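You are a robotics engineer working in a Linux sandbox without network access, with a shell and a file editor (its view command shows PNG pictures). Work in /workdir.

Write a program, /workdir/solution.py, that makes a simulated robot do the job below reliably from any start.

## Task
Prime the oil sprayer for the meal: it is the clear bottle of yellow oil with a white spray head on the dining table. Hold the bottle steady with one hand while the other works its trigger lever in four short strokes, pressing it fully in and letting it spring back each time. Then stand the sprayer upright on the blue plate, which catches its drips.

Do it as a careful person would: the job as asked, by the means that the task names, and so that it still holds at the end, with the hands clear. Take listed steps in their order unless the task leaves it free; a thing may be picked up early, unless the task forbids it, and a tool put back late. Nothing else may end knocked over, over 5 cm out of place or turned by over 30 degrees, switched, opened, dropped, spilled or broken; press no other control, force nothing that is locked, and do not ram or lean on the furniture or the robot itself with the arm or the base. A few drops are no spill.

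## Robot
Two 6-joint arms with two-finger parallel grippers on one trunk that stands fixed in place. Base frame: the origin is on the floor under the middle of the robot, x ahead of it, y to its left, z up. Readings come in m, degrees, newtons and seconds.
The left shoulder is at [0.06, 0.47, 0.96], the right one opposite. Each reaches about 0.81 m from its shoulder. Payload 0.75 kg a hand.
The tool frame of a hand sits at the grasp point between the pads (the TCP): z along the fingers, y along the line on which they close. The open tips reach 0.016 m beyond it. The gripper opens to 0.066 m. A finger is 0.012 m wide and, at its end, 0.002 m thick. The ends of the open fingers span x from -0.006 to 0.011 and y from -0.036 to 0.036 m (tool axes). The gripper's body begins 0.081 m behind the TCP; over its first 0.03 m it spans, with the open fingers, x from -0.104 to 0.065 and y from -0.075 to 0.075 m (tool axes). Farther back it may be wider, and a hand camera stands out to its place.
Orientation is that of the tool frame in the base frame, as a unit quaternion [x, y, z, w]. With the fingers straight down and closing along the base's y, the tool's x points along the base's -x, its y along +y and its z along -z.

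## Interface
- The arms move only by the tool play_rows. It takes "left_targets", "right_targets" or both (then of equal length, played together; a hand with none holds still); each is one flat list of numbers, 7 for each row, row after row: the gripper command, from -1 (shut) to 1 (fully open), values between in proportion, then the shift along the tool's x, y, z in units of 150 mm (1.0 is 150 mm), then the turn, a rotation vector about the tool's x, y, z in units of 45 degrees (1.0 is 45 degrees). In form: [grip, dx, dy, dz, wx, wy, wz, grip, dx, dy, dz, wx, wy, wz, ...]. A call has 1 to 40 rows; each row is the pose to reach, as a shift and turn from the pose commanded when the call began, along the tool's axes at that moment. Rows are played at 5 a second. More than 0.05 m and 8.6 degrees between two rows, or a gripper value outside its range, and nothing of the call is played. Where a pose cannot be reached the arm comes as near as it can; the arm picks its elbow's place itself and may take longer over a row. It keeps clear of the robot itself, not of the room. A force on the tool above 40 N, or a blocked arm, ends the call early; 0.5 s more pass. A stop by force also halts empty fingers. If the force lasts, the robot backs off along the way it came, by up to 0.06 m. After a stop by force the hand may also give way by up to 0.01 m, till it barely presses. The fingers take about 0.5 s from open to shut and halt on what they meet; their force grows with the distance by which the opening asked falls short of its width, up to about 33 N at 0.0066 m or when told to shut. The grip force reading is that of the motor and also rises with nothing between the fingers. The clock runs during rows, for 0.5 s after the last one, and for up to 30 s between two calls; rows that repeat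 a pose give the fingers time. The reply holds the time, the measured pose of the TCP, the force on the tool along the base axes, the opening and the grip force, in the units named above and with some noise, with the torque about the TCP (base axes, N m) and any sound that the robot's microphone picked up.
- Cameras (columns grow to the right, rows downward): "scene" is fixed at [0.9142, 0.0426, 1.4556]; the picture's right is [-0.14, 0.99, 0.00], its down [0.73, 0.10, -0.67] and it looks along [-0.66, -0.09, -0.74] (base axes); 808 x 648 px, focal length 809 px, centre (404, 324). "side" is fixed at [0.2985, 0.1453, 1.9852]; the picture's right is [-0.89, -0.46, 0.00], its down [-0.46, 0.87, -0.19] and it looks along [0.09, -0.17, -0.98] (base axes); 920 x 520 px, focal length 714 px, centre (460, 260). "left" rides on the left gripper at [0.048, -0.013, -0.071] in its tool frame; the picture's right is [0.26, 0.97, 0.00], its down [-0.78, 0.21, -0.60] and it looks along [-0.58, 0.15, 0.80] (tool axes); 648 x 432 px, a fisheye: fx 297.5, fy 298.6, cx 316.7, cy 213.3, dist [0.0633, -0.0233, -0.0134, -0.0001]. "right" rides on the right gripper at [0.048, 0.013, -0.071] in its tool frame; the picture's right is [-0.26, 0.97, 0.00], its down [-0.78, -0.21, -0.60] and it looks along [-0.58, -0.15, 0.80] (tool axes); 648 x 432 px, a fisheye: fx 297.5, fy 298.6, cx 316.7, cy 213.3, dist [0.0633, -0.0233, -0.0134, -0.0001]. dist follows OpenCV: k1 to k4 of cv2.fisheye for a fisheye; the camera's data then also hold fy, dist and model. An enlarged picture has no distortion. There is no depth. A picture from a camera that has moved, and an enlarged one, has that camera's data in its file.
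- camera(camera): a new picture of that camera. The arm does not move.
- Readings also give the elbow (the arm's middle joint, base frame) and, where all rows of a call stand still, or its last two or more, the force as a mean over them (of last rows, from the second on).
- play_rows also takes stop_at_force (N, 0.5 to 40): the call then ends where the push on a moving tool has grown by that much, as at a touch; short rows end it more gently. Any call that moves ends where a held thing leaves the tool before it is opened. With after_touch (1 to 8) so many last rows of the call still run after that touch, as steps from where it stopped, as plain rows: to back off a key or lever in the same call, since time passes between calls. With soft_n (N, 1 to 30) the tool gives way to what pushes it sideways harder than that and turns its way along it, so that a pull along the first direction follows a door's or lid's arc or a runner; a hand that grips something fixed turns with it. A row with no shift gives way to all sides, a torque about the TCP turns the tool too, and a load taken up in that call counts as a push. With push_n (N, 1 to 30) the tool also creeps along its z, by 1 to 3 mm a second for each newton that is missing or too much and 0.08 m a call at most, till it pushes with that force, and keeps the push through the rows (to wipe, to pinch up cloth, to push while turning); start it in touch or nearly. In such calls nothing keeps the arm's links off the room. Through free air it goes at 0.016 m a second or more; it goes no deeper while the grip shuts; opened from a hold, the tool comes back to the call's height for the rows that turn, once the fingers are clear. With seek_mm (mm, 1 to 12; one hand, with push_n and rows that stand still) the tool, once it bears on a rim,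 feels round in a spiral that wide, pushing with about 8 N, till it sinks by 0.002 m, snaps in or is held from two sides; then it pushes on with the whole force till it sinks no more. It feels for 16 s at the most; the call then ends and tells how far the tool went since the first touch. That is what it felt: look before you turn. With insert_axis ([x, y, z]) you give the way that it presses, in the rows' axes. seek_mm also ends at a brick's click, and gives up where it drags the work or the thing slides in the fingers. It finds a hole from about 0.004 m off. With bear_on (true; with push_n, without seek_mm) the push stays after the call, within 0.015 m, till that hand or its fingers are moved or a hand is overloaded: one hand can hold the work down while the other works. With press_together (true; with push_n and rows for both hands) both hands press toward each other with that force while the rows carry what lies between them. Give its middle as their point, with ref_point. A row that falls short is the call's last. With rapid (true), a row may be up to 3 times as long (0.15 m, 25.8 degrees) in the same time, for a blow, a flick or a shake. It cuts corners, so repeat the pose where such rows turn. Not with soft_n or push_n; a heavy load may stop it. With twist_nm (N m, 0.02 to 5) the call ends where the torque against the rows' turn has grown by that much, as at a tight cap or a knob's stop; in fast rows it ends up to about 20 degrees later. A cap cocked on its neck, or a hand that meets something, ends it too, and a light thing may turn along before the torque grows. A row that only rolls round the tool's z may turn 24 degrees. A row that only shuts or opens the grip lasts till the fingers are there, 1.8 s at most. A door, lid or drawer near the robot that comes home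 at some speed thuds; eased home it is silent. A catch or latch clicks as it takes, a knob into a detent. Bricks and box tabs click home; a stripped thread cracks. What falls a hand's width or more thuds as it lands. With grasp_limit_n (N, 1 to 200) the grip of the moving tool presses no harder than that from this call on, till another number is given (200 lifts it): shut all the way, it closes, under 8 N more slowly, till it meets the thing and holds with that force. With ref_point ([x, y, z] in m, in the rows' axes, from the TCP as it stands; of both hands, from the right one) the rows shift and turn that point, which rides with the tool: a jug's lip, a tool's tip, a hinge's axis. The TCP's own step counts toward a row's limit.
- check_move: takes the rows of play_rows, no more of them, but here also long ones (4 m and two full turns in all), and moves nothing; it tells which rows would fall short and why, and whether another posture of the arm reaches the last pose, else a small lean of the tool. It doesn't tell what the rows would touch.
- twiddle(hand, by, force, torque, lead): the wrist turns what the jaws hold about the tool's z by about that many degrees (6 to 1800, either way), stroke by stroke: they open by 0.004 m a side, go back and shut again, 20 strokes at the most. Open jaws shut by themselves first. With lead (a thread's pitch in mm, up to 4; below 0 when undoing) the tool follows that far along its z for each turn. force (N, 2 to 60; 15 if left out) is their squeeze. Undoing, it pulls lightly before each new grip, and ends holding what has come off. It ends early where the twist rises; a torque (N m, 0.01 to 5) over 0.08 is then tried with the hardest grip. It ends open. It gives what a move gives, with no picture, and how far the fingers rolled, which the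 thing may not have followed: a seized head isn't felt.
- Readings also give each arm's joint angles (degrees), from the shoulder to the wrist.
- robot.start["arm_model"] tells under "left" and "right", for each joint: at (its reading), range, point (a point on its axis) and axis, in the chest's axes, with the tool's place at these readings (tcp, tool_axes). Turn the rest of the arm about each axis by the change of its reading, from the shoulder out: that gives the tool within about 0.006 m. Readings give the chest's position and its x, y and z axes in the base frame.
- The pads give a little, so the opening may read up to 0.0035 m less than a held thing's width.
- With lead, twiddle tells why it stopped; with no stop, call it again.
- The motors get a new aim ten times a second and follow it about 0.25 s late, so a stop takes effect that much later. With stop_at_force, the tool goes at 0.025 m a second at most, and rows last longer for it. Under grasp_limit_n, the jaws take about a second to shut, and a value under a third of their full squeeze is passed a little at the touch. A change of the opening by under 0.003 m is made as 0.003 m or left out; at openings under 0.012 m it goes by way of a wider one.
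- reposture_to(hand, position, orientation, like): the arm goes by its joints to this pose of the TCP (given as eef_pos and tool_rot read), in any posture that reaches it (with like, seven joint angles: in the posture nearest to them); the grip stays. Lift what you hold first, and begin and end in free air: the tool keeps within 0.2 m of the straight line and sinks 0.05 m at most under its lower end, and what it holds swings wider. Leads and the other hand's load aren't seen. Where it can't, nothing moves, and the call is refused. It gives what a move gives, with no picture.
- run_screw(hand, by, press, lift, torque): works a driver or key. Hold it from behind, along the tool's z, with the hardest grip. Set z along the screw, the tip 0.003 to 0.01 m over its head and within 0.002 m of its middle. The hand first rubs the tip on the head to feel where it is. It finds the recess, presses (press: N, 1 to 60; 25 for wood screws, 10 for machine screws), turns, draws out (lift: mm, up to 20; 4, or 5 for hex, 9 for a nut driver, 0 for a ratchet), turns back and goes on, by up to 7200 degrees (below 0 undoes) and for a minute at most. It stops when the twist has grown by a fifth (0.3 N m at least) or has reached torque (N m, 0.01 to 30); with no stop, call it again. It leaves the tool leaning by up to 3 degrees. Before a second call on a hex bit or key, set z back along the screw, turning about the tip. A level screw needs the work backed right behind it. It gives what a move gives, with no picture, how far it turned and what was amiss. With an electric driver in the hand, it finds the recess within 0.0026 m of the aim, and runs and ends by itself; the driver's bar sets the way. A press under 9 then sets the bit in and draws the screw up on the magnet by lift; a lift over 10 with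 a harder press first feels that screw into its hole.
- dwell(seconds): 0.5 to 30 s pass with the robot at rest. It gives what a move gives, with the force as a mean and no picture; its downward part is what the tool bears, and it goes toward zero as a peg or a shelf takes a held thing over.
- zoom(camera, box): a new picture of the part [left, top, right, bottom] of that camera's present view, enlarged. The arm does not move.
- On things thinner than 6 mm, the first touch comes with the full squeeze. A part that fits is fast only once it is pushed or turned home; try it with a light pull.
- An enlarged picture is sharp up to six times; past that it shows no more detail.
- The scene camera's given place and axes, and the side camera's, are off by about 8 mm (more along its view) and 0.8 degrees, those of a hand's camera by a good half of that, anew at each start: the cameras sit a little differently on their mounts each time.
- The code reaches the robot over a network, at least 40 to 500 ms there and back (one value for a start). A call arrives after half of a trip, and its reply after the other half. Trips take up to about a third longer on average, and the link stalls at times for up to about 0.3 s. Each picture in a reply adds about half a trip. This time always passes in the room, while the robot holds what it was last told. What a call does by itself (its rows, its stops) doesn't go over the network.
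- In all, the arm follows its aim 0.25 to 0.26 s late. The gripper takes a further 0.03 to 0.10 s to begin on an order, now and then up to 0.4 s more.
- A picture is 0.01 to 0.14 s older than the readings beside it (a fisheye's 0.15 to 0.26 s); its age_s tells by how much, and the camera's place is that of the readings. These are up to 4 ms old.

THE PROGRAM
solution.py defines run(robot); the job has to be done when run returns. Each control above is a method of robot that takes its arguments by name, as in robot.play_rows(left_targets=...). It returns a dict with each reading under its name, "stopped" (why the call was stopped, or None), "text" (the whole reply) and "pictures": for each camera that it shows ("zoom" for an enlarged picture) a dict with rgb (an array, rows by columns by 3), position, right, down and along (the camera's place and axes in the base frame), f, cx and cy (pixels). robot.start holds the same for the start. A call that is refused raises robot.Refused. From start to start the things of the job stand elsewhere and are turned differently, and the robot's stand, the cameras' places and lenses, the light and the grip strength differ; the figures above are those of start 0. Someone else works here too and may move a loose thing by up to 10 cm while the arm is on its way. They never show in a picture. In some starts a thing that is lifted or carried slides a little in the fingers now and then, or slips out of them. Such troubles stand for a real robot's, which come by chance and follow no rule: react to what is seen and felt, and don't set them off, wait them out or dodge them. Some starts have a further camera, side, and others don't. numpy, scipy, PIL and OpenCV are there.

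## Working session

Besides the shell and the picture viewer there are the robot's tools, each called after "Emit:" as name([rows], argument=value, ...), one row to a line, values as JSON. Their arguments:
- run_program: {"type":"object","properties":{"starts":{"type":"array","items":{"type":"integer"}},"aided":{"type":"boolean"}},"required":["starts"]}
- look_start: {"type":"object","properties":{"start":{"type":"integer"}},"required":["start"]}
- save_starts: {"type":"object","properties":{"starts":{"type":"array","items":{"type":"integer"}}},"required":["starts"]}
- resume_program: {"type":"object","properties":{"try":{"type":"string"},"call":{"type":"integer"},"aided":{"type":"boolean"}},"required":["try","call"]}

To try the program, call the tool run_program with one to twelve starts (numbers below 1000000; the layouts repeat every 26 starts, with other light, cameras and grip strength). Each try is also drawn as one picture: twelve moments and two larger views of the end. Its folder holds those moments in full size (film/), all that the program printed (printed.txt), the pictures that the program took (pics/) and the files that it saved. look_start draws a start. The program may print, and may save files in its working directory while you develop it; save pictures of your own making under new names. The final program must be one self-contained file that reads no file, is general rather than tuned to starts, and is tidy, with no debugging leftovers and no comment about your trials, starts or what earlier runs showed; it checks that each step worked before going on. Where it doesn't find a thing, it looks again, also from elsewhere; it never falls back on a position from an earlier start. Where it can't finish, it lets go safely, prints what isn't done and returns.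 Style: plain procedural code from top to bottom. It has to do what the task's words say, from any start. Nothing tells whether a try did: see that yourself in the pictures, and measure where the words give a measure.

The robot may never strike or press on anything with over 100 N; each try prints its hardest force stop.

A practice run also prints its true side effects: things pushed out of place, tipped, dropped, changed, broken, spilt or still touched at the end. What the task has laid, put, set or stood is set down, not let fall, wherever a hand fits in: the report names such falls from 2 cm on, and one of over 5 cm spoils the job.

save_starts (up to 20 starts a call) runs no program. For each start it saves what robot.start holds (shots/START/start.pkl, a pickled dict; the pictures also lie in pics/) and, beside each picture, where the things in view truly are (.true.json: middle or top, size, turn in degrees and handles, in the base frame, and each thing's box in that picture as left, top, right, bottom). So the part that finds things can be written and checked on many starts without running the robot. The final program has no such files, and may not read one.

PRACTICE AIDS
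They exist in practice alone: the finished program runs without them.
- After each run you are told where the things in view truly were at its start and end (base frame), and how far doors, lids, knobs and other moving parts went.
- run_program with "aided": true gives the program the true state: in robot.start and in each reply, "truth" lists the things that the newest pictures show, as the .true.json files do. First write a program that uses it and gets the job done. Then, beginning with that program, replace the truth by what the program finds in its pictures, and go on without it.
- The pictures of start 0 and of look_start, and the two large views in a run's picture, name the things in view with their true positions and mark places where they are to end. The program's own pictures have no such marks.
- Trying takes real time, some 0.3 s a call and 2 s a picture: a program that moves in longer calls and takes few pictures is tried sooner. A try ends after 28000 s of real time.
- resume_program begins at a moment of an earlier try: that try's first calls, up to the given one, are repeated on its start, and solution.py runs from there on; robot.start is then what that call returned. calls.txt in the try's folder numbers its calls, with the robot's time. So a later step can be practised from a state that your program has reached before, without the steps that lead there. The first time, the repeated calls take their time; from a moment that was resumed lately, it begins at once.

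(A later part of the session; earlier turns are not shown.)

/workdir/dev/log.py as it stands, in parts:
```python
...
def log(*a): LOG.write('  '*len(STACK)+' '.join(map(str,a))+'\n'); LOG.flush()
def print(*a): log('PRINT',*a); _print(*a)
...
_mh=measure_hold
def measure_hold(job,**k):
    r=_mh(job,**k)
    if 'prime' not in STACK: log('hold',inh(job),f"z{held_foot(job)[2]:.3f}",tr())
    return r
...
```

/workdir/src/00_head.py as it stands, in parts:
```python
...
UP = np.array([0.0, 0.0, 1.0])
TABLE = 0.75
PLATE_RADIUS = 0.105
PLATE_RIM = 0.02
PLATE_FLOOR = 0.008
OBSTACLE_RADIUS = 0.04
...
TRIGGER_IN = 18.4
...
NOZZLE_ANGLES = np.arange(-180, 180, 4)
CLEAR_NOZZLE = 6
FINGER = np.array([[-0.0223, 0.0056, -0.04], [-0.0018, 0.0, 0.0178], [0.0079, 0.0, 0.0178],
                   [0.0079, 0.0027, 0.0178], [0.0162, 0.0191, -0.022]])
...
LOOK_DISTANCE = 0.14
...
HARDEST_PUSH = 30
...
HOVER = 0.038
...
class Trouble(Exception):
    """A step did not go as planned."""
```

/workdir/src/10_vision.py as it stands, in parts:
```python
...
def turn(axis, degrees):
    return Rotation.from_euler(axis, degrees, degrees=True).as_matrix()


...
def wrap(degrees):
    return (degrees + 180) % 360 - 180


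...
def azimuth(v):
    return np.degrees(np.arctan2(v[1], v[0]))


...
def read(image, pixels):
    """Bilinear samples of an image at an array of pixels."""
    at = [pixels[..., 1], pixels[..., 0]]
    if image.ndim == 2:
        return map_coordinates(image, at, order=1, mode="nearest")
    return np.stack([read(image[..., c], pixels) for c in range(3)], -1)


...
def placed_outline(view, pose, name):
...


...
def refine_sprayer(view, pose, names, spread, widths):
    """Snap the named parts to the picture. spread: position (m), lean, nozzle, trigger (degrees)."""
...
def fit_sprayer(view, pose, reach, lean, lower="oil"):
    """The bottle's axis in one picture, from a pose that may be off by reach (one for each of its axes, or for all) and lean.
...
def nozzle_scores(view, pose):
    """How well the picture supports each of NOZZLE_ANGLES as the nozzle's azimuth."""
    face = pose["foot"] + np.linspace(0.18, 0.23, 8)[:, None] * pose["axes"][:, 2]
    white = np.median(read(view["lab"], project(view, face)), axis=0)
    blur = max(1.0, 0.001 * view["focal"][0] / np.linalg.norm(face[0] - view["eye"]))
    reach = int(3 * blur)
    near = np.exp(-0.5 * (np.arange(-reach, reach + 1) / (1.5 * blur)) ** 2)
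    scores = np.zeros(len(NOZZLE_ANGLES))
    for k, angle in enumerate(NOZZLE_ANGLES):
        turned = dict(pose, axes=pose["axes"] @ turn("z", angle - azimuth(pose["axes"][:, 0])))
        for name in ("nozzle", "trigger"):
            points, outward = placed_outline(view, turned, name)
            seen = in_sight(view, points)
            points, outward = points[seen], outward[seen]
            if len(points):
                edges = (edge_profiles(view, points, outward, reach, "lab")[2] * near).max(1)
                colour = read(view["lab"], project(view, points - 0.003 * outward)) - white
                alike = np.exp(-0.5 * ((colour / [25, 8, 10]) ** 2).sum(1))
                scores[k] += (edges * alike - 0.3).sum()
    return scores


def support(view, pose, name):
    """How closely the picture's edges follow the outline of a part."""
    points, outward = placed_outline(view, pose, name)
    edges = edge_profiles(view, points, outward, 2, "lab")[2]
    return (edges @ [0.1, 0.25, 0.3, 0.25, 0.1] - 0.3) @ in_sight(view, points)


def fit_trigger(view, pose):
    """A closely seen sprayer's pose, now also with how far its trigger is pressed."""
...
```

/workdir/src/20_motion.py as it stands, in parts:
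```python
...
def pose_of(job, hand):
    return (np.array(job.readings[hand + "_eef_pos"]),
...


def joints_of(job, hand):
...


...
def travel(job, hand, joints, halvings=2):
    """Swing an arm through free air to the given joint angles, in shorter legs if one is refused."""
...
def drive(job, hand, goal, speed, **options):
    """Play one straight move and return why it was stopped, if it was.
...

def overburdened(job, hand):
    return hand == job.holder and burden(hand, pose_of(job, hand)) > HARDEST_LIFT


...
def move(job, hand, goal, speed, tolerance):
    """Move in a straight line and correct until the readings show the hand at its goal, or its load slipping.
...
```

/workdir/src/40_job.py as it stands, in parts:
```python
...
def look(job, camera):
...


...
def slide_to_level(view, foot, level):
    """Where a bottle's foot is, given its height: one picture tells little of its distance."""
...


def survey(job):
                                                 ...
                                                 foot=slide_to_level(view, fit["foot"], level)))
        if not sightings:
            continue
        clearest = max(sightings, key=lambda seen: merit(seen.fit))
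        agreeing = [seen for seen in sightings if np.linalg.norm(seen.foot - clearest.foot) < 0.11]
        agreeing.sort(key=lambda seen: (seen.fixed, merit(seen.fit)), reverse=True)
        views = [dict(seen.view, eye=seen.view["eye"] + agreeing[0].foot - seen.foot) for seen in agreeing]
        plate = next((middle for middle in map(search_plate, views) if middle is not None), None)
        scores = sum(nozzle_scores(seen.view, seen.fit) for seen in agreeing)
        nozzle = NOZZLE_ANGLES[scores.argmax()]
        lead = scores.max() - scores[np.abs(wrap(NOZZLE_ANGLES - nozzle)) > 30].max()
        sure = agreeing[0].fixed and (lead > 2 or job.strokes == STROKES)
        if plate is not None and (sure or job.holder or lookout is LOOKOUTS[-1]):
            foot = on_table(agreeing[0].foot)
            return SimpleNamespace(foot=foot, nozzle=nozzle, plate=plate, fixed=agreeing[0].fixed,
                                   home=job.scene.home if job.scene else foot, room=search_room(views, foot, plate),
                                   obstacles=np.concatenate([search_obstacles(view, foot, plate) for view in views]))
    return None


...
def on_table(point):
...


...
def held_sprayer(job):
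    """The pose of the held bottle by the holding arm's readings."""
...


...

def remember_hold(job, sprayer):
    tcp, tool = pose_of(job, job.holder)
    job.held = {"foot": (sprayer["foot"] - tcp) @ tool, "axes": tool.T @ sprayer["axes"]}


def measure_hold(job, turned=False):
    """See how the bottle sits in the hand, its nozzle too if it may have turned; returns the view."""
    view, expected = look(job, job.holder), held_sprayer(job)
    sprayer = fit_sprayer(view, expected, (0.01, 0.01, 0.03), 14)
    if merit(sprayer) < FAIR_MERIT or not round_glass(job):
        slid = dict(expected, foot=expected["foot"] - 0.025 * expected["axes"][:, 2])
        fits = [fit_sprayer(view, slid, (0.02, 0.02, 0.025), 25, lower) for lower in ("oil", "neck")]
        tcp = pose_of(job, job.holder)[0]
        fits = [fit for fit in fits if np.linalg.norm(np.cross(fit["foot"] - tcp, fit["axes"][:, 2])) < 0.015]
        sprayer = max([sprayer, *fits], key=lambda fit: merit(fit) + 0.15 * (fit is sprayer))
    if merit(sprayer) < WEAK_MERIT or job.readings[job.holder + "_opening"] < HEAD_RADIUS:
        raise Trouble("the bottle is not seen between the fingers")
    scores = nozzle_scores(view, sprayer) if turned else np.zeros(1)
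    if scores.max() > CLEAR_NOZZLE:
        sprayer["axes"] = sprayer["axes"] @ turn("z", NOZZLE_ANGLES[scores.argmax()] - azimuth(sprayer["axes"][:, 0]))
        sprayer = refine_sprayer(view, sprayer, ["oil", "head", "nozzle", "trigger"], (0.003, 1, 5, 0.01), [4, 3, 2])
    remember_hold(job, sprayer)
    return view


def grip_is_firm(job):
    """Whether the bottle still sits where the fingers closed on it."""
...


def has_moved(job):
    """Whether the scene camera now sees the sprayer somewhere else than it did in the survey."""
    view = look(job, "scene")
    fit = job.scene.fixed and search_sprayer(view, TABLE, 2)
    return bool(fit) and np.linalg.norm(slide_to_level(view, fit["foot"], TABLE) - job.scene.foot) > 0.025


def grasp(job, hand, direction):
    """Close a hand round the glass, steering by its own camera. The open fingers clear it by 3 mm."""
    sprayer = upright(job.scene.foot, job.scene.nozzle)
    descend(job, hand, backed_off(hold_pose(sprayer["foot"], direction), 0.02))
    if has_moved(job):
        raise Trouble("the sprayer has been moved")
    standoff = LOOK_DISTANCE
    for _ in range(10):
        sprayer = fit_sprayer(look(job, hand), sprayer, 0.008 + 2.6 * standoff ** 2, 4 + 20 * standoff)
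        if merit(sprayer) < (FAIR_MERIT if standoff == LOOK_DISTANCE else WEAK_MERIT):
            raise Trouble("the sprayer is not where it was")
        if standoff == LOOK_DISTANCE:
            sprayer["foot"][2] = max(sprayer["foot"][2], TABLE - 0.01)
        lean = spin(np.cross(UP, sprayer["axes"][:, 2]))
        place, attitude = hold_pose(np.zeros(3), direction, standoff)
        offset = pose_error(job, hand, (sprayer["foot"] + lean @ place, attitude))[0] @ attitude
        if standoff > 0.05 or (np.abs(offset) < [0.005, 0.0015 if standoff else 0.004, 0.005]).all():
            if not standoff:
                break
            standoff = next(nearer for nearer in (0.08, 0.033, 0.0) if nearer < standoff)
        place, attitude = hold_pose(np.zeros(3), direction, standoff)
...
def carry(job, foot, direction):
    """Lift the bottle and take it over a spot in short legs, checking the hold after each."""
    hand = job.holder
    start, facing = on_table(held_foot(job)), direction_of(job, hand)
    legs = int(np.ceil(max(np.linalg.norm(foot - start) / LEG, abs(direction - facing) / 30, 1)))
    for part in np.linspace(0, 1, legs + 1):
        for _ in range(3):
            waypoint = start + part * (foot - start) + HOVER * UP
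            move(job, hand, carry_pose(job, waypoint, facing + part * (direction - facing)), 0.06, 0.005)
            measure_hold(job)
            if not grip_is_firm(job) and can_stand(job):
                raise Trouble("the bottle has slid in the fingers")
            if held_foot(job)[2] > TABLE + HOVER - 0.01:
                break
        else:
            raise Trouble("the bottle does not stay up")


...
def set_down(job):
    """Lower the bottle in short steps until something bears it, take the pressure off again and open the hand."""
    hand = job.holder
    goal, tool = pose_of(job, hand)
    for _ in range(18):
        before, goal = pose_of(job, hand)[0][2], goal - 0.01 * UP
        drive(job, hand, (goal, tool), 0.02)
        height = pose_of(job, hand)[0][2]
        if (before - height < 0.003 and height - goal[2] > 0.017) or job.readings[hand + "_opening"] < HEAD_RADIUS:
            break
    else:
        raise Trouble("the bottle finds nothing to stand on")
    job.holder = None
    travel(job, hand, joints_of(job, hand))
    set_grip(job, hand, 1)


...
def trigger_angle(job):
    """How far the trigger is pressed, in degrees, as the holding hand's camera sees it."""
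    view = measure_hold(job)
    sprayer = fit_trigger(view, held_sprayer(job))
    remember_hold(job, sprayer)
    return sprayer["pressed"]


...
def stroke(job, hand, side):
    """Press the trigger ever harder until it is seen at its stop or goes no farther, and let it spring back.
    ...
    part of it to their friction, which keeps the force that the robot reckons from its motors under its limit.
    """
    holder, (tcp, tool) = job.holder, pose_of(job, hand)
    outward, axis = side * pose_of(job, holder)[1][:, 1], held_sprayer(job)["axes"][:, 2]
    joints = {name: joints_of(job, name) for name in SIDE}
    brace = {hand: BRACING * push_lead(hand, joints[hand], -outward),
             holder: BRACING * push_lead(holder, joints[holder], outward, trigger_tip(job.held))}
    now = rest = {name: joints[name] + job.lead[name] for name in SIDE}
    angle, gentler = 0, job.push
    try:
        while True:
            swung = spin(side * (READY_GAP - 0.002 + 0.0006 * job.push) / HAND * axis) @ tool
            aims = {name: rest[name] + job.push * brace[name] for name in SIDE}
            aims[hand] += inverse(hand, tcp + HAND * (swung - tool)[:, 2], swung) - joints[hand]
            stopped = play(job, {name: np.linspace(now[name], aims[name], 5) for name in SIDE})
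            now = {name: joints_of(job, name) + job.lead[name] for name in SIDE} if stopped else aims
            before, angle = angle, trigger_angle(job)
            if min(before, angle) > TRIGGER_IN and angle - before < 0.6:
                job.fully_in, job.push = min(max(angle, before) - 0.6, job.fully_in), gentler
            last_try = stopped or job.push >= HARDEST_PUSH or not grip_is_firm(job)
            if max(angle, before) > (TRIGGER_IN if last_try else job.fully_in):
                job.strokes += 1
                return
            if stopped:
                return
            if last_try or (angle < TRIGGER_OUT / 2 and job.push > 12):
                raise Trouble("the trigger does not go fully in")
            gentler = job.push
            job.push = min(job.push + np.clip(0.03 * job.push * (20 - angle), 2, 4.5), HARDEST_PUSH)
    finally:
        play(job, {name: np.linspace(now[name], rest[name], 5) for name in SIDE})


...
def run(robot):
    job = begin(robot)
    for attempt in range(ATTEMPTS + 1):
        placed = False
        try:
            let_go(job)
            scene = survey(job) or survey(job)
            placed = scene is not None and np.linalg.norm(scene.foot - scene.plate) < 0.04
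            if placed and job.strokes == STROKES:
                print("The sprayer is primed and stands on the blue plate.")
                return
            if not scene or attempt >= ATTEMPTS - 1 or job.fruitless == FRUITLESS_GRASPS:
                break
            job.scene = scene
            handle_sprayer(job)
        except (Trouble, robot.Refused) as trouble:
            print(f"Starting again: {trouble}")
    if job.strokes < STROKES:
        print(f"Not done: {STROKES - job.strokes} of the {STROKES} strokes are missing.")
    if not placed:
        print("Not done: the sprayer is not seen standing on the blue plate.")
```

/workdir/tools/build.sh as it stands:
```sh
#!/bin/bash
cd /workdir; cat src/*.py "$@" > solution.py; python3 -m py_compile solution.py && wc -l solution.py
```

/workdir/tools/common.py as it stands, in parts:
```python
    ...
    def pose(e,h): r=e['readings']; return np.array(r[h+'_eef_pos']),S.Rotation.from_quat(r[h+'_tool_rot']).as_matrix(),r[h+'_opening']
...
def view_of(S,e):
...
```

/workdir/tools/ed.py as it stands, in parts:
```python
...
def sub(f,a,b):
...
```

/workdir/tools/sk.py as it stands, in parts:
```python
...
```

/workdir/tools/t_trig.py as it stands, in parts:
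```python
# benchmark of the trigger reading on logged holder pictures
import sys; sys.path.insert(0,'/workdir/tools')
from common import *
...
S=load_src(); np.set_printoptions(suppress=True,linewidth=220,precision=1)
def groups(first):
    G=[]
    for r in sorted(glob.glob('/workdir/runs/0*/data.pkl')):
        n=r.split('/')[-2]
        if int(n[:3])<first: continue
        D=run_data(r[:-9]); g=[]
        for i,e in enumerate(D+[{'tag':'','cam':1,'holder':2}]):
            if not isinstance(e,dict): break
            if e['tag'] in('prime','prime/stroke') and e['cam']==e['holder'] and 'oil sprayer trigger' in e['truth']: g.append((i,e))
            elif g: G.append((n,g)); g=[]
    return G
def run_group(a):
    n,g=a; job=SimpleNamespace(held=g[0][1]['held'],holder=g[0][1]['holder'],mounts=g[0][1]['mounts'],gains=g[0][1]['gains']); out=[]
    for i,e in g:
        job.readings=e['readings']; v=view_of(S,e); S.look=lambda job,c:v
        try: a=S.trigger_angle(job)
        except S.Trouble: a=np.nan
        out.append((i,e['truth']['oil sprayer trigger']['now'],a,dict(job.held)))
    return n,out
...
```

```bash
cd /workdir; grep -n "PLATE_FLOOR\|CLEAR_NOZZLE\|TRIGGER_IN" src/*; cat > /tmp/e.py <<'EOF'
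import sys; sys.path.insert(0,'/workdir/tools')
from ed import *
sub('00_head.py','PLATE_FLOOR = 0.008','PLATE_FLOOR = 0.005')
sub('00_head.py','CLEAR_NOZZLE = 6\n','')
sub('10_vision.py','''def support(view, pose, name):''','''def nozzle_guess(angle, weight):
    """Scores for NOZZLE_ANGLES that stand for what is known of the nozzle's azimuth beforehand."""
    return weight * np.exp(-0.5 * (wrap(NOZZLE_ANGLES - angle) / 12) ** 2)


def pointed(pose, angle):
    """The pose, turned about the bottle's axis to have its nozzle at an azimuth."""
    return dict(pose, axes=pose["axes"] @ turn("z", angle - azimuth(pose["axes"][:, 0])))


def support(view, pose, name):''')
sub('10_vision.py','''        turned = dict(pose, axes=pose["axes"] @ turn("z", angle - azimuth(pose["axes"][:, 0])))
        for name in ("nozzle", "trigger"):
            points, outward = placed_outline(view, turned, name)''','''        for name in ("nozzle", "trigger"):
            points, outward = placed_outline(view, pointed(pose, angle), name)''')
sub('40_job.py','''        scores = sum(nozzle_scores(seen.view, seen.fit) for seen in agreeing)
''','''        scores = sum(nozzle_scores(seen.view, seen.fit) for seen in agreeing)
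        if job.scene:
            scores += nozzle_guess(job.scene.nozzle, 15)
''')
sub('40_job.py','''            foot = on_table(agreeing[0].foot)
''','''            foot = on_table(agreeing[0].foot)
            if not job.holder and np.linalg.norm(foot - plate) < 0.07:
                foot = slide_to_level(views[0], foot, TABLE + PLATE_FLOOR)
''')
sub('40_job.py','''def measure_hold(job, turned=False):
    """See how the bottle sits in the hand, its nozzle too if it may have turned; returns the view."""''','''def measure_hold(job):
    """See how the bottle sits in the hand; returns the view."""''')
sub('40_job.py','''    scores = nozzle_scores(view, sprayer) if turned else np.zeros(1)
    if scores.max() > CLEAR_NOZZLE:
        sprayer["axes"] = sprayer["axes"] @ turn("z", NOZZLE_ANGLES[scores.argmax()] - azimuth(sprayer["axes"][:, 0]))
        sprayer = refine_sprayer(view, sprayer, ["oil", "head", "nozzle", "trigger"], (0.003, 1, 5, 0.01), [4, 3, 2])
''','')
sub('40_job.py','''    standoff = LOOK_DISTANCE
    for _ in range(10):
        sprayer = fit_sprayer(look(job, hand), sprayer, 0.008 + 2.6 * standoff ** 2, 4 + 20 * standoff)
''','''    standoff, scores = LOOK_DISTANCE, nozzle_guess(job.scene.nozzle, 10)
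    for _ in range(10):
        view = look(job, hand)
        sprayer = fit_sprayer(view, sprayer, 0.008 + 2.6 * standoff ** 2, 4 + 20 * standoff)
''')
sub('40_job.py','''            raise Trouble("the sprayer is not where it was")
''','''            raise Trouble("the sprayer is not where it was")
        scores += nozzle_scores(view, sprayer)
''')
sub('40_job.py','''    remember_hold(job, sprayer)
    measure_hold(job, turned=True)
''','''    remember_hold(job, pointed(sprayer, NOZZLE_ANGLES[scores.argmax()]))
    measure_hold(job)
''')
sub('40_job.py','''    return bool(fit) and np.linalg.norm(slide_to_level(view, fit["foot"], TABLE) - job.scene.foot) > 0.025''','''    return bool(fit) and np.linalg.norm(slide_to_level(view, fit["foot"], job.scene.foot[2]) - job.scene.foot) > 0.025''')
sub('40_job.py','''    job.holder = None
    travel(job, hand, joints_of(job, hand))
''','''    job.scene.nozzle = azimuth(held_sprayer(job)["axes"][:, 0])
    job.holder = None
    settle(job, hand)
''')
sub('40_job.py','''        travel(job, hand, joints_of(job, hand))
        stroke(''','''        settle(job, hand)
        stroke(''')
sub('20_motion.py','''def overburdened(job, hand):''','''def settle(job, hand):
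    """Aim an arm at where it is, so that it presses on nothing and its joints have no slack taken up."""
    try:
        travel(job, hand, joints_of(job, hand), 0)
    except Trouble:
        drive(job, hand, pose_of(job, hand), 0.02)


def overburdened(job, hand):''')
sub('40_job.py','''    sprayer = fit_trigger(view, held_sprayer(job))
''','''    sprayer = fit_trigger(view, held_sprayer(job))
    if sprayer["quality"].get("trigger", 0) < 0.2:
        raise Trouble("the holding hand does not see the trigger")
''')
sub('40_job.py','''    angle, gentler = 0, job.push
''','''    angles = {}
''')
sub('40_job.py','''            before, angle = angle, trigger_angle(job)
            if min(before, angle) > TRIGGER_IN and angle - before < 0.6:
                job.fully_in, job.push = min(max(angle, before) - 0.6, job.fully_in), gentler
            last_try = stopped or job.push >= HARDEST_PUSH or not grip_is_firm(job)
            if max(angle, before) > (TRIGGER_IN if last_try else job.fully_in):
''','''            angles[job.push] = trigger_angle(job)
            angle = max(angles.values())
            alike = [push for push in angles if angles[push] > angle - 0.6]
            if len(alike) > 1 and angle > TRIGGER_IN - 1.5 * (len(alike) > 2):
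                job.fully_in, job.push = min(angle - 0.6, job.fully_in), alike[0]
            last_try = stopped or job.push >= HARDEST_PUSH or not grip_is_firm(job)
            if angle > job.fully_in or (last_try and angle > TRIGGER_IN):
''')
sub('40_job.py','''            gentler = job.push
''','')
sub('40_job.py','''        for _ in range(3):
            waypoint = start + part * (foot - start) + HOVER * UP
            move(''','''        waypoint = start + part * (foot - start)
        crossing = part < 1 and 0.035 < np.linalg.norm(waypoint - job.scene.plate) < PLATE_RADIUS + 0.07
        waypoint[2] = TABLE + HOVER + 0.007 * crossing
        for _ in range(3):
            move(''')
sub('40_job.py','scene.plate) < 0.04\n','scene.plate) < 0.035\n')
EOF
python3 /tmp/e.py; sed -i 's/def measure_hold(job,\*\*k):/def measure_hold(job):/; s/r=_mh(job,\*\*k)/r=_mh(job)/' dev/log.py; tools/build.sh dev/log.py
python3 - <<'EOF'
import re
s=open('/workdir/tools/t_trig.py').read()
s=s.replace("job.readings=e['readings']; v=view_of(S,e); S.look=lambda job,c:v","job.readings=e['readings']; v=view_of(S,e); S.look=lambda job,c:v; Q.clear()").replace("a,dict(job.held)))","a,dict(job.held,q=Q.get('trigger',0))))")
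s=s.replace("def groups(first):","Q={}; _ft=S.fit_trigger\ndef ft(v,p): r=_ft(v,p); Q.update(r['quality']); return r\nS.fit_trigger=ft\ndef groups(first):")
open('/workdir/tools/t_trig.py','w').write(s)
EOF
export OMP_NUM_THREADS=1 OPENBLAS_NUM_THREADS=1; timeout 570 python3 tools/t_trig.py 35 > /tmp/trig.txt; tail -3 /tmp/trig.txt; python3 - <<'EOF'
import pickle,numpy as np
R=pickle.load(open('/tmp/trig.pkl','rb'))
print(np.percentile([h['q'] for n,o in R for i,t,a,h in o],[0,1,2,5,25,50]))
for n,o in R:
    b=[f'{i}:{t:.1f}({a-t:+.1f}) q{h["q"]:.2f}' for i,t,a,h in o if not abs(a-t)<(2.0 if t>14 else 4) or h['q']<.35]
    if b: print(n,b)
EOF
```

```text
src/00_head.py:13:PLATE_FLOOR = 0.008
src/00_head.py:24:TRIGGER_IN = 18.4
src/00_head.py:28:CLEAR_NOZZLE = 6
src/40_job.py:110:    if scores.max() > CLEAR_NOZZLE:
src/40_job.py:373:            if min(before, angle) > TRIGGER_IN and angle - before < 0.6:
src/40_job.py:376:            if max(angle, before) > (TRIGGER_IN if last_try else job.fully_in):
1487 solution.py
rest 194 mean 0.44 sd 1.52 [-3.8 -2.6  0.8  2.2  3.1]
mid 87 mean -0.05 sd 0.88 [-1.9 -1.2 -0.   0.8  4.5]
full 220 mean -0.01 sd 0.60 [-2.5 -1.1  0.1  0.7  1.1]
[0.03483385 0.47774044 0.50512302 0.59025532 0.73383802 0.79579067]
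038_start31 ['64:-0.0(+nan) q0.03', '65:-0.0(+nan) q0.08', '66:-0.0(+nan) q0.14']
038_start43 ['26:19.8(-2.1) q0.73', '35:2.6(+4.5) q0.77', '39:20.0(-2.5) q0.78', '40:20.0(-2.1) q0.76']
```

```bash
cd /workdir; sed -i 's/get("trigger", 0) < 0.2:/get("trigger", 0) < 0.3:/' src/40_job.py; tools/build.sh dev/log.py
```

```text
1487 solution.py
```

Emit:
run_program(starts=[31,37,43,51,52,53,54,61,65,66,68,72], aided=true)

```text
start 31: the program ran to its end; ended at 444 s after 223 calls; force stops 0; side effects: none; picture: runs/039_start31/film.png
truly, at the start (base frame, m): oil sprayer middle [0.627, -0.172, 0.87], turned 152.0 degrees; oil sprayer trigger middle [0.66, -0.19, 0.943], turned to -0.0 degrees (shut 0.0, open 20.0); side plate middle [0.51, 0.12, 0.761], turned 90.0 degrees
truly, at the end (base frame, m): oil sprayer middle [0.521, 0.117, 0.875], turned 174.0 degrees; oil sprayer trigger middle [0.558, 0.113, 0.948], turned to -0.0 degrees (shut 0.0, open 20.0); side plate middle [0.51, 0.12, 0.761], turned 90.0 degrees; mug middle [0.624, -0.317, 0.798], turned -110.0 degrees
truly, parts that move: oil sprayer trigger turns from 0 (shut) to 20 (open) degrees: -0 at the start, -0 to 20 on the way, -0 at the end
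Starting again: the bottle has slid in the fingers
The sprayer is primed and stands on the blue plate.

start 37: the program ran to its end; ended at 590 s after 293 calls; force stops 0; side effects: none; picture: runs/039_start37/film.png
truly, at the start (base frame, m): oil sprayer middle [0.536, -0.176, 0.87], turned -169.0 degrees; oil sprayer trigger middle [0.573, -0.169, 0.943], turned to -0.0 degrees (shut 0.0, open 20.0); side plate middle [0.478, 0.054, 0.761], turned -90.0 degrees
truly, at the end (base frame, m): oil sprayer middle [0.482, 0.028, 0.875], turned 10.0 degrees; oil sprayer trigger middle [0.445, 0.021, 0.948], turned to -0.0 degrees (shut 0.0, open 20.0); side plate middle [0.478, 0.054, 0.761], turned -90.0 degrees
truly, parts that move: oil sprayer trigger turns from 0 (shut) to 20 (open) degrees: -0 at the start, -0 to 20 on the way, -0 at the end
Starting again: the bottle has slid in the fingers
The sprayer is primed and stands on the blue plate.

start 43: the program ran to its end; ended at 231 s after 134 calls; force stops 1, the hardest at 40 N; side effects: none; picture: runs/039_start43/film.png
truly, at the start (base frame, m): oil sprayer middle [0.526, -0.168, 0.87], turned 101.0 degrees; oil sprayer trigger middle [0.533, -0.205, 0.943], turned to -0.0 degrees (shut 0.0, open 20.0); side plate middle [0.525, 0.064, 0.761], turned 0.0 degrees
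truly, at the end (base frame, m): oil sprayer middle [0.534, 0.063, 0.875], turned -180.0 degrees; oil sprayer trigger middle [0.572, 0.063, 0.948], turned to -0.0 degrees (shut 0.0, open 20.0); side plate middle [0.525, 0.064, 0.761], turned 0.0 degrees
truly, parts that move: oil sprayer trigger turns from 0 (shut) to 20 (open) degrees: -0 at the start, -0 to 20 on the way, -0 at the end
Starting again: a move of the right hand was stopped: stopped in row 4 (right hand): the force on the tool passed its limit at 40 N (the readings are from after the stop); the commanded pose is now the measured one
The sprayer is primed and stands on the blue plate.

start 51: the program ran to its end; ended at 214 s after 114 calls; force stops 0; side effects: none; picture: runs/039_start51/film.png
truly, at the start (base frame, m): oil sprayer middle [0.515, -0.05, 0.87], turned -32.0 degrees; oil sprayer trigger middle [0.483, -0.03, 0.943], turned to -0.0 degrees (shut 0.0, open 20.0); side plate middle [0.51, 0.12, 0.761], turned 90.0 degrees; mug middle [0.624, -0.317, 0.798], turned -110.0 degrees
truly, at the end (base frame, m): oil sprayer middle [0.496, 0.103, 0.875], turned -66.0 degrees; oil sprayer trigger middle [0.481, 0.138, 0.948], turned to -0.0 degrees (shut 0.0, open 20.0); side plate middle [0.51, 0.12, 0.761], turned 90.0 degrees
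truly, parts that move: oil sprayer trigger turns from 0 (shut) to 20 (open) degrees: -0 at the start, -0 to 20 on the way, -0 at the end
Starting again: the trigger does not point to the side of the holding hand
The sprayer is primed and stands on the blue plate.

start 52: the program ran to its end; ended at 194 s after 104 calls; force stops 0; side effects: none; picture: runs/039_start52/film.png
truly, at the start (base frame, m): oil sprayer middle [0.487, -0.123, 0.87], turned -35.0 degrees; oil sprayer trigger middle [0.456, -0.101, 0.943], turned to -0.0 degrees (shut 0.0, open 20.0); side plate middle [0.51, 0.07, 0.761], turned 90.0 degrees; mug middle [0.624, -0.367, 0.798], turned -110.0 degrees
truly, at the end (base frame, m): oil sprayer middle [0.507, 0.071, 0.875], turned -22.0 degrees; oil sprayer trigger middle [0.473, 0.085, 0.948], turned to -0.0 degrees (shut 0.0, open 20.0); side plate middle [0.51, 0.07, 0.761], turned 90.0 degrees
truly, parts that move: oil sprayer trigger turns from 0 (shut) to 20 (open) degrees: -0 at the start, -0 to 20 on the way, -0 at the end
The sprayer is primed and stands on the blue plate.

start 53: the program ran to its end; ended at 289 s after 164 calls; force stops 0; side effects: none; picture: runs/039_start53/film.png
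truly, at the start (base frame, m): oil sprayer middle [0.343, -0.22, 0.87], turned 175.0 degrees; oil sprayer trigger middle [0.38, -0.224, 0.943], turned to -0.0 degrees (shut 0.0, open 20.0); side plate middle [0.544, 0.019, 0.761], turned 130.0 degrees; mug middle [0.322, -0.418, 0.798], turned -155.0 degrees
truly, at the end (base frame, m): oil sprayer middle [0.544, 0.013, 0.875], turned 23.0 degrees; oil sprayer trigger middle [0.509, -0.002, 0.948], turned to -0.0 degrees (shut 0.0, open 20.0); side plate middle [0.544, 0.019, 0.761], turned 130.0 degrees; mug middle [0.322, -0.418, 0.798], turned -155.0 degrees
truly, parts that move: oil sprayer trigger turns from 0 (shut) to 20 (open) degrees: -0 at the start, -0 to 20 on the way, -0 at the end
The sprayer is primed and stands on the blue plate.

start 54: the program ran to its end; ended at 199 s after 117 calls; force stops 0; side effects: none; picture: runs/039_start54/film.png
truly, at the start (base frame, m): oil sprayer middle [0.59, -0.208, 0.87], turned 71.0 degrees; oil sprayer trigger middle [0.578, -0.243, 0.943], turned to -0.0 degrees (shut 0.0, open 20.0); side plate middle [0.509, 0.045, 0.761], turned -89.0 degrees
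truly, at the end (base frame, m): oil sprayer middle [0.504, 0.058, 0.875], turned 176.0 degrees; oil sprayer trigger middle [0.541, 0.055, 0.948], turned to -0.0 degrees (shut 0.0, open 20.0); side plate middle [0.509, 0.045, 0.761], turned -89.0 degrees
truly, parts that move: oil sprayer trigger turns from 0 (shut) to 20 (open) degrees: -0 at the start, -0 to 20 on the way, -0 at the end
The sprayer is primed and stands on the blue plate.

start 61: the program ran to its end; ended at 261 s after 132 calls; force stops 0; side effects: none; picture: runs/039_start61/film.png
truly, at the start (base frame, m): oil sprayer middle [0.461, -0.06, 0.87], turned 112.0 degrees; oil sprayer trigger middle [0.475, -0.095, 0.943], turned to -0.0 degrees (shut 0.0, open 20.0); side plate middle [0.47, 0.115, 0.761], turned 3.0 degrees; mug middle [0.624, -0.267, 0.798], turned -110.0 degrees
truly, at the end (base frame, m): oil sprayer middle [0.464, 0.115, 0.875], turned 142.0 degrees; oil sprayer trigger middle [0.494, 0.092, 0.948], turned to -0.0 degrees (shut 0.0, open 20.0); side plate middle [0.47, 0.115, 0.761], turned 3.0 degrees; mug middle [0.624, -0.267, 0.798], turned -110.0 degrees
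truly, parts that move: oil sprayer trigger turns from 0 (shut) to 20 (open) degrees: -0 at the start, -0 to 20 on the way, -0 at the end
The sprayer is primed and stands on the blue plate.

start 65: the program ran to its end; ended at 216 s after 108 calls; force stops 0; side effects: none; picture: runs/039_start65/film.png
truly, at the start (base frame, m): oil sprayer middle [0.514, -0.03, 0.87], turned 62.0 degrees; oil sprayer trigger middle [0.497, -0.064, 0.943], turned to -0.0 degrees (shut 0.0, open 20.0); side plate middle [0.49, 0.236, 0.761], turned -7.0 degrees
truly, at the end (base frame, m): oil sprayer middle [0.498, 0.238, 0.875], turned 17.0 degrees; oil sprayer trigger middle [0.462, 0.227, 0.948], turned to -0.0 degrees (shut 0.0, open 20.0); side plate middle [0.49, 0.236, 0.761], turned -7.0 degrees
truly, parts that move: oil sprayer trigger turns from 0 (shut) to 20 (open) degrees: -0 at the start, -0 to 20 on the way, -0 at the end
The sprayer is primed and stands on the blue plate.

start 66: the program ran to its end; ended at 460 s after 252 calls; force stops 0; side effects: none; picture: runs/039_start66/film.png
truly, at the start (base frame, m): oil sprayer middle [0.607, -0.189, 0.87], turned 118.0 degrees; oil sprayer trigger middle [0.625, -0.221, 0.943], turned to -0.0 degrees (shut 0.0, open 20.0); side plate middle [0.478, 0.019, 0.761], turned 88.0 degrees; mug middle [0.624, -0.367, 0.798], turned -110.0 degrees
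truly, at the end (base frame, m): oil sprayer middle [0.493, 0.006, 0.875], turned 175.0 degrees; oil sprayer trigger middle [0.53, 0.003, 0.948], turned to -0.0 degrees (shut 0.0, open 20.0); side plate middle [0.478, 0.019, 0.761], turned 88.0 degrees; mug middle [0.624, -0.367, 0.798], turned -110.0 degrees
truly, parts that move: oil sprayer trigger turns from 0 (shut) to 20 (open) degrees: -0 at the start, -0 to 20 on the way, -0 at the end
Starting again: the bottle has slid in the fingers
The sprayer is primed and stands on the blue plate.

start 68: the program ran to its end; ended at 297 s after 146 calls; force stops 0; side effects: none; picture: runs/039_start68/film.png
truly, at the start (base frame, m): oil sprayer middle [0.341, -0.148, 0.87], turned -23.0 degrees; oil sprayer trigger middle [0.307, -0.134, 0.943], turned to -0.0 degrees (shut 0.0, open 20.0); side plate middle [0.52, -0.055, 0.761], turned 132.0 degrees; mug middle [0.322, -0.418, 0.798], turned -155.0 degrees; tea jug middle [0.653, -0.378, 0.807], turned -115.0 degrees
truly, at the end (base frame, m): oil sprayer middle [0.531, -0.062, 0.875], turned -18.0 degrees; oil sprayer trigger middle [0.495, -0.05, 0.948], turned to -0.0 degrees (shut 0.0, open 20.0); side plate middle [0.52, -0.055, 0.761], turned 132.0 degrees; mug middle [0.322, -0.418, 0.798], turned -155.0 degrees
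truly, parts that move: oil sprayer trigger turns from 0 (shut) to 20 (open) degrees: -0 at the start, -0 to 20 on the way, -0 at the end
The sprayer is primed and stands on the blue plate.

start 72: the program ran to its end; ended at 263 s after 153 calls; force stops 0; side effects: none; picture: runs/039_start72/film.png
truly, at the start (base frame, m): oil sprayer middle [0.366, -0.145, 0.87], turned 93.0 degrees; oil sprayer trigger middle [0.367, -0.182, 0.943], turned to -0.0 degrees (shut 0.0, open 20.0); side plate middle [0.552, -0.028, 0.761], turned 45.0 degrees; mug middle [0.323, -0.418, 0.798], turned -155.0 degrees; tea jug middle [0.653, -0.378, 0.807], turned -115.0 degrees
truly, at the end (base frame, m): oil sprayer middle [0.556, -0.022, 0.875], turned -15.0 degrees; oil sprayer trigger middle [0.52, -0.012, 0.948], turned to -0.0 degrees (shut 0.0, open 20.0); side plate middle [0.552, -0.028, 0.761], turned 45.0 degrees; mug middle [0.323, -0.418, 0.798], turned -155.0 degrees
truly, parts that move: oil sprayer trigger turns from 0 (shut) to 20 (open) degrees: -0 at the start, -0 to 20 on the way, -0 at the end
The sprayer is primed and stands on the blue plate.
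```

```bash
cd /workdir; cp -r src bak/src_run039; python3 tools/sk.py runs/039_*; cat > tools/ov.sh <<'EOF'
#!/bin/bash
grep -n "<survey\|PRINT\|plan_grasp\|<grasp\|>prime\|STOPPED\|has_moved True" /workdir/runs/$1/log.txt | sed 's/grip point in tool//; s/namespace//; s/array//; s/trig -0.0//' | cut -c1-${2:-170}
EOF
chmod +x tools/ov.sh; tools/ov.sh 039_start51; tools/ov.sh 039_start43
```

```text
039_start31 tilt4 <the bottle has slid in the fingers> | 20.0@18 20.0@16 20.0@16 20.0@16
039_start37 tilt15 | 20.0@18 20.0@16 20.0@16 <the bottle has slid in the fingers> | 20.0@17
039_start43 tilt5 | 20.0@18 20.0@16 20.0@16 20.0@16 STOP <a move of the right hand was stopp>
039_start51 tilt10 <the trigger does not point to the > | 20.0@8 20.0@8 20.0@8 20.0@8
039_start52 tilt4 | 20.0@16 20.0@16 20.0@16 20.0@16
039_start53 tilt4 | 20.0@16 20.0@16 20.0@18 20.0@16
039_start54 tilt8 | 20.0@16 20.0@14 20.0@14 20.0@14
039_start61 tilt8 | 19.7@19 20.0@17 20.0@17 20.0@17
039_start65 tilt4 | 20.0@18 20.0@16 20.0@16 20.0@16
039_start66 tilt13 | 19.6@29 20.0@25 <the bottle has slid in the fingers> | 20.0@18 20.0@18
039_start68 tilt7 | 20.0@14 20.0@14 20.0@14 20.0@14
039_start72 tilt4 | 20.0@14 20.0@14 20.0@14 20.0@14
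8:<survey foot [ 0.516 -0.047  0.75 ] nz 120 plate [0.502 0.124 0.75 ] obst 49 [true (0.518,-0.052,0.750) nz 148 tilt 0 ]
9:plan_grasp (hand='right', grasp=(30), foot=([ 0.477, -0.051,  0.75 ]), direction=(82.5), final=True, cost=(3.878606117996628))
29:<grasp  [-0.5 -0.2 -0.8] axis [-55.4  -1.  -14.6] nozzle 117.2 shift [ 0.011 -0.015 -0.005] [true (0.518,-0.053,0.750) nz 148 tilt 0 ]
31:PRINT Starting again: the trigger does not point to the side of the holding hand
49:<survey foot [ 0.518 -0.044  0.75 ] nz 148 plate [0.502 0.124 0.75 ] obst 70 [true (0.521,-0.049,0.750) nz 148 tilt 0 ]
50:plan_grasp (hand='right', grasp=(60), foot=([ 0.477, -0.051,  0.75 ]), direction=(82.5), final=True, cost=(3.878606117996628))
68:<grasp  [-2.4 -0.3 -1.1] axis [-55.3   0.2 -14.9] nozzle 88.0 shift [ 0.017 -0.013 -0.001] [true (0.521,-0.050,0.750) nz 148 tilt 0 ]
82:<survey foot [ 0.477 -0.052  0.75 ] nz 168 plate [0.502 0.124 0.75 ] obst 43 [true (0.480,-0.059,0.788) nz 170 tilt 1 ]
84:>prime #50
147:<survey foot [0.503 0.116 0.75 ] nz 144 plate [0.502 0.124 0.75 ] obst 37 [true (0.507,0.117,0.784) nz 143 tilt 1 ]
169:<survey foot [0.493 0.099 0.755] nz 112 plate [0.502 0.124 0.75 ] obst 70 [true (0.498,0.099,0.755) nz 114 tilt 0 ]
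170:PRINT The sprayer is primed and stands on the blue plate.
8:<survey foot [ 0.523 -0.167  0.75 ] nz -80 plate [0.526 0.064 0.75 ] obst 9 [true (0.525,-0.164,0.750) nz -79 tilt 0 ]
9:plan_grasp (hand='right', grasp=(10), foot=([0.5128499, 0.048931 , 0.75     ]), direction=(92.5), final=True, cost=(9.38874402253464))
31:<grasp  [-3.6 -0.7  0.3] axis [-55.4  -1.1 -14.7] nozzle -97.8 shift [ 0.008 -0.012 -0.003] [true (0.525,-0.166,0.750) nz -79 tilt 1 ]
57:<survey foot [0.523 0.037 0.75 ] nz -8 plate [0.526 0.064 0.75 ] obst 4 [true (0.512,0.043,0.766) nz 5 tilt 3 ]
59:>prime #35
112:  STOPPED play_rows stopped in row 4 (right hand): the force on the tool passed its limit at 40 N (the readings are from after the stop); the commanded pose is now th
122:PRINT Starting again: a move of the right hand was stopped: stopped in row 4 (right hand): the force on the tool passed its limit at 40 N (the readings are from after
141:<survey foot [0.52  0.03  0.755] nz 0 plate [0.526 0.064 0.75 ] obst 5 [true (0.521,0.032,0.755) nz 0 tilt 0 ]
142:plan_grasp (hand='left', grasp=(-80), foot=([0.526, 0.064, 0.75 ]), direction=(-90), final=True, cost=(0.034843731556959884))
162:<grasp  [-3.1 -0.  -0. ] axis [-55.1  -0.6 -15.7] nozzle 80.5 shift [ 0.005  0.003 -0.001] [true (0.520,0.032,0.755) nz 0 tilt 0 ]
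176:<survey foot [0.526 0.064 0.75 ] nz 0 plate [0.528 0.064 0.75 ] obst 3 [true (0.527,0.065,0.787) nz 0 tilt 0 ]
198:<survey foot [0.53  0.061 0.755] nz 0 plate [0.528 0.066 0.75 ] obst 3 [true (0.530,0.063,0.755) nz 0 tilt 0 ]
199:PRINT The sprayer is primed and stands on the blue plate.
```

```bash
cd /workdir; cat tools/st.py | head -30; python3 tools/st.py 039_start66 039_start37 | cut -c1-170; sed -n '147,162p' runs/039_start51/log.txt | cut -c1-180
```

```text
# compact view of the strokes in a run's log
import sys,re
for r in sys.argv[1:]:
    print('==',r)
    for l in open(f'/workdir/runs/{r}/log.txt'):
        l=l.strip()
        if l.startswith('trigger_angle'):
            m=re.match(r'trigger_angle (\S+) grip point in tool \[(.*?)\] axis \[(.*?)\] nozzle (\S+) \[true \(.*?,.*?,(.*?)\) nz \S+ tilt (\S+) trig (\S+)\] (.*)',l)
            if m: print(f"  true {m[7]:5s} seen {float(m[1]):5.1f} tilt {m[6]} z {m[5]} grip {m[2]} ax {' '.join(m[3].split()[1:])} nz {m[4]} {m[8]}")
            else: print('  ',l[:150])
        elif l.startswith(('TROUBLE','STOPPED','PRINT','REACH')): print('  ',l[:150])
== 039_start66
  true -0.0  seen  -0.9 tilt 2 z 0.787 grip -2.8  0.2 -0.5 ax 0.6 -16.5 nz -89.9 [22] push 8.0 F [6.0, 4.0] o0.0577
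  true 5.5   seen   5.6 tilt 4 z 0.784 grip -3.   0.6 -1.2 ax 1.7 -18. nz -90.6 [23] push 8.0 F [15.0, 10.0] o0.058
  true 8.1   seen   8.3 tilt 5 z 0.783 grip -3.1  0.6 -1.3 ax 2. -18. nz -90.8 [24] push 11.5 F [24.0, 24.0] o0.0577
  true 11.1  seen  11.3 tilt 5 z 0.783 grip -3.4  0.8 -1.4 ax 2.6 -17.8 nz -91.3 [25] push 15.5 F [28.0, 21.0] o0.0577
  true 14.9  seen  14.8 tilt 6 z 0.783 grip -3.9  1.1 -1.8 ax 3.9 -17.3 nz -92.2 [26] push 19.5 F [13.0, 25.0] o0.0583
  true 16.8  seen  16.7 tilt 7 z 0.783 grip -4.4  1.2 -1.9 ax 5.1 -16.9 nz -92.6 [27] push 22.6 F [23.0, 15.0] o0.0586
  true 18.6  seen  18.3 tilt 8 z 0.783 grip -4.9  1.4 -2.1 ax 6. -16.5 nz -93.1 [28] push 24.8 F [25.0, 29.0] o0.0589
  true 19.4  seen  18.2 tilt 9 z 0.783 grip -5.3  1.6 -2.3 ax 7. -16.2 nz -91.9 [29] push 26.8 F [32.0, 29.0] o0.0592
  true 19.6  seen  18.7 tilt 9 z 0.783 grip -5.4  1.6 -2.2 ax 7.1 -16.1 nz -92.3 [30] push 28.8 F [34.0, 34.0] o0.0592
  true -0.0  seen   0.8 tilt 7 z 0.783 grip -5.1  1.7 -2.5 ax 6.9 -17.7 nz -94.2 [31] push 24.8 F [6.0, 5.0] o0.0592
  true 20.0  seen  19.7 tilt 13 z 0.782 grip -6.7  2.8 -4.3 ax 11. -19.6 nz -98.1 [32] push 24.8 F [20.0, 24.0] o0.0615
  true -0.0  seen   0.3 tilt 12 z 0.785 grip -6.4  2.5 -4.2 ax 10.2 -20.4 nz -98.1 [33] push 24.8 F [7.0, 7.0] o0.0609
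   PRINT Starting again: the bottle has slid in the fingers
  true -0.0  seen   3.1 tilt 0 z 0.791 grip  0.2 -0.6  0.8 ax -0.4 -15.4 nz 85.3 [82] push 8.0 F [4.0, 5.0] o0.0583
  true 10.7  seen  13.7 tilt 1 z 0.791 grip  0.4 -0.6  0.7 ax -0.4 -15.3 nz 86.5 [83] push 8.0 F [20.0, 8.0] o0.0586
  true 11.5  seen  14.1 tilt 1 z 0.792 grip  0.4 -0.7  0.7 ax -0.4 -15.3 nz 86.1 [84] push 10.0 F [11.0, 10.0] o0.0586
  true 13.3  seen  14.0 tilt 1 z 0.792 grip  0.3 -0.7  0.7 ax -0.5 -15.3 nz 84.3 [85] push 12.0 F [15.0, 10.0] o0.0586
  true 15.7  seen  16.2 tilt 2 z 0.792 grip -0.2 -0.8  0.6 ax -1.4 -15.3 nz 84.7 [86] push 14.1 F [11.0, 11.0] o0.0586
  true 17.2  seen  17.3 tilt 2 z 0.791 grip -0.3 -0.8  0.6 ax -1.6 -15.4 nz 84.4 [87] push 16.1 F [20.0, 25.0] o0.0586
  true 20.0  seen  20.9 tilt 3 z 0.791 grip -0.6 -1.   0.6 ax -2.4 -15.3 nz 86.5 [88] push 18.1 F [19.0, 11.0] o0.0589
  true -0.0  seen   1.4 tilt 3 z 0.792 grip -0.6 -0.9  0.4 ax -2.7 -16.9 nz 84.7 [89] push 18.1 F [4.0, 6.0] o0.0586
  true 20.0  seen  20.7 tilt 5 z 0.790 grip -1.2 -1.3  0.  ax -4.4 -17.5 nz 87.2 [90] push 18.1 F [21.0, 10.0] o0.0589
  true -0.0  seen   1.9 tilt 6 z 0.790 grip -1.  -1.2 -0.3 ax -4.5 -19.4 nz 87.0 [91] push 18.1 F [1.0, 5.0] o0.0589
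   PRINT The sprayer is primed and stands on the blue plate.
== 039_start37
  true -0.0  seen  -1.3 tilt 1 z 0.787 grip  2.7  0.1 -5.7 ax -0.4 -15.3 nz -89.1 [51] push 8.0 F [7.0, 4.0] o0.0559
  true 14.2  seen  14.3 tilt 4 z 0.786 grip  1.8  0.4 -6.5 ax 1.8 -15.1 nz -89.9 [52] push 8.0 F [16.0, 12.0] o0.0561
  true 15.0  seen  14.6 tilt 4 z 0.786 grip  1.5  0.3 -6.7 ax 2.3 -15.2 nz -90.9 [53] push 10.0 F [16.0, 12.0] o0.0561
  true 16.4  seen  15.7 tilt 5 z 0.786 grip  1.5  0.3 -6.8 ax 2.6 -15.1 nz -91.7 [54] push 12.0 F [15.0, 21.0] o0.0561
  true 18.2  seen  17.5 tilt 5 z 0.786 grip  1.4  0.3 -6.8 ax 2.6 -15.1 nz -91.8 [55] push 14.0 F [15.0, 11.0] o0.0561
  true 20.0  seen  19.5 tilt 6 z 0.787 grip  1.1  0.4 -7.  ax 3.4 -15. nz -92.4 [56] push 16.0 F [18.0, 21.0] o0.0564
  true 20.0  seen  19.5 tilt 7 z 0.787 grip  0.5  0.6 -7.3 ax 4.7 -15. nz -93.0 [57] push 18.0 F [21.0, 13.0] o0.057
  true -0.0  seen   0.3 tilt 5 z 0.787 grip  0.5  0.5 -7.4 ax 4.8 -16.7 nz -93.4 [58] push 16.0 F [6.0, 7.0] o0.0569
  true 20.0  seen  19.7 tilt 9 z 0.786 grip -0.4  0.8 -8.3 ax 6.8 -17.5 nz -95.8 [59] push 16.0 F [20.0, 12.0] o0.058
  true -0.0  seen   0.7 tilt 6 z 0.785 grip  1.1  0.6 -7.9 ax 3.8 -20.1 nz -96.7 [60] push 16.0 F [2.0, 9.0] o0.0565
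  true 20.0  seen  18.8 tilt 12 z 0.782 grip  0.5  1.1 -8.2 ax 5.4 -24.8 nz -101.3 [61] push 16.0 F [16.0, 30.0] o0.0574
  true -0.0  seen   1.0 tilt 15 z 0.785 grip  2.4  0.9 -8.7 ax 5.1 -29. nz -101.3 [62] push 16.0 F [12.0, 10.0] o0.0571
   PRINT Starting again: the bottle has slid in the fingers
  true -0.0  seen   1.5 tilt 1 z 0.806 grip  0.1 -0.  -1.6 ax -0.4 -15.5 nz -88.9 [112] push 8.0 F [4.0, 4.0] o0.0571
  true 12.3  seen  12.0 tilt 3 z 0.807 grip -0.3  0.2 -1.9 ax 0.8 -15.1 nz -87.4 [113] push 8.0 F [14.0, 14.0] o0.0571
  true 12.0  seen  11.9 tilt 3 z 0.806 grip -0.5  0.2 -2.  ax 1.1 -15. nz -87.6 [114] push 10.0 F [13.0, 20.0] o0.0571
  true 13.9  seen  13.7 tilt 4 z 0.807 grip -0.6  0.3 -2.1 ax 1.5 -15. nz -87.6 [115] push 12.4 F [18.0, 11.0] o0.0571
  true 16.6  seen  16.1 tilt 4 z 0.806 grip -0.9  0.4 -2.  ax 1.9 -14.7 nz -87.7 [116] push 14.7 F [14.0, 25.0] o0.0571
  true 20.0  seen  19.9 tilt 5 z 0.806 grip -1.   0.4 -2.1 ax 2.1 -14.1 nz -86.9 [117] push 16.7 F [17.0, 18.0] o0.0573
  true -0.0  seen   1.2 tilt 4 z 0.804 grip -1.   0.4 -2.1 ax 2.4 -14.1 nz -89.2 [118] push 16.7 F [4.0, 7.0] o0.0573
   PRINT The sprayer is primed and stands on the blue plate.
<survey foot [0.503 0.116 0.75 ] nz 144 plate [0.502 0.124 0.75 ] obst 37 [true (0.507,0.117,0.784) nz 143 tilt 1 trig -0.0]
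search_plate [0.502 0.124 0.75 ] 0.99 true [0.51, 0.12, 0.761]
>straighten #100
  fit [44] foot [0.5178 0.1129 0.786 ] lean [0.4 0.1] nz 139.6 q [0.65, 0.54, 1.31]
  hold grip point in tool [-1.8 -0.8 -3.3] axis [-51.6  -2.4 -24.8] nozzle 86.0 z0.787 [true (0.507,0.118,0.784) nz 143 tilt 1 trig -0.0]
>set_down #101
  drive r [0.519 0.115 0.883] F[-5 -3 -2] o0.0561 err [-0.5 -0.4 -1.9] [-0.   0.   0.3] t190.0 [true (0.504,0.114,0.766) nz 145 tilt 2 trig -0.0]
  drive r [0.52  0.115 0.874] F[10  7 -6] o0.0561 err [ 1.1 -0.3 -0.7] [ 0.1 -0.1 -0.3] t192.2 [true (0.505,0.114,0.758) nz 145 tilt 2 trig -0.0]
  drive r [0.52  0.115 0.871] F[-11  -4   4] o0.0561 err [ 0.7 -0.3  6.1] [ 0.3 -0.4 -0.1] t194.2 [true (0.504,0.115,0.755) nz 145 tilt 2 trig -0.0]
  drive r [0.522 0.117 0.871] F[ 6  1 -2] o0.0561 err [ 2.5  1.7 16. ] [ 1.2 -0.5 -0.3] t196.7 [true (0.506,0.117,0.754) nz 145 tilt 2 trig -0.0]
  drive r [0.523 0.117 0.871] F[-9 -3 11] o0.0561 err [ 3.7  2.  25.8] [ 2.  -0.8 -0.5] t200.1 [true (0.507,0.118,0.754) nz 145 tilt 2 trig -0.0]
  travel r [0.523 0.117 0.871] F[-5 -3  4] o0.0561 err [-0.   0.   0.1] q[51.0, 58.8, 0.0, 53.2, -125.8, -3.5, 122.8] t201.0
  set_grip r [0.523 0.118 0.871] F[0 1 1] o0.066 [true (0.507,0.115,0.755) nz 146 tilt 1 trig -0.0]
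>withdraw #108 right
  drive r [0.471 0.043 0.866] F[ 4  6 -4] o0.066 err [ 0.6 -1.4 -4.8] [-0.5  0.3 -0.2] t206.0 [true (0.498,0.099,0.755) nz 114 tilt 0 trig -0.0]
  travel r [0.481 0.059 1.123] F[ 0 -1 -6] o0.066 err [ 0.   0.9 -0.3] q[50.4, 26.5, 0.0, 78.9, -12.7, -15.9, 8.8] t207.2
```

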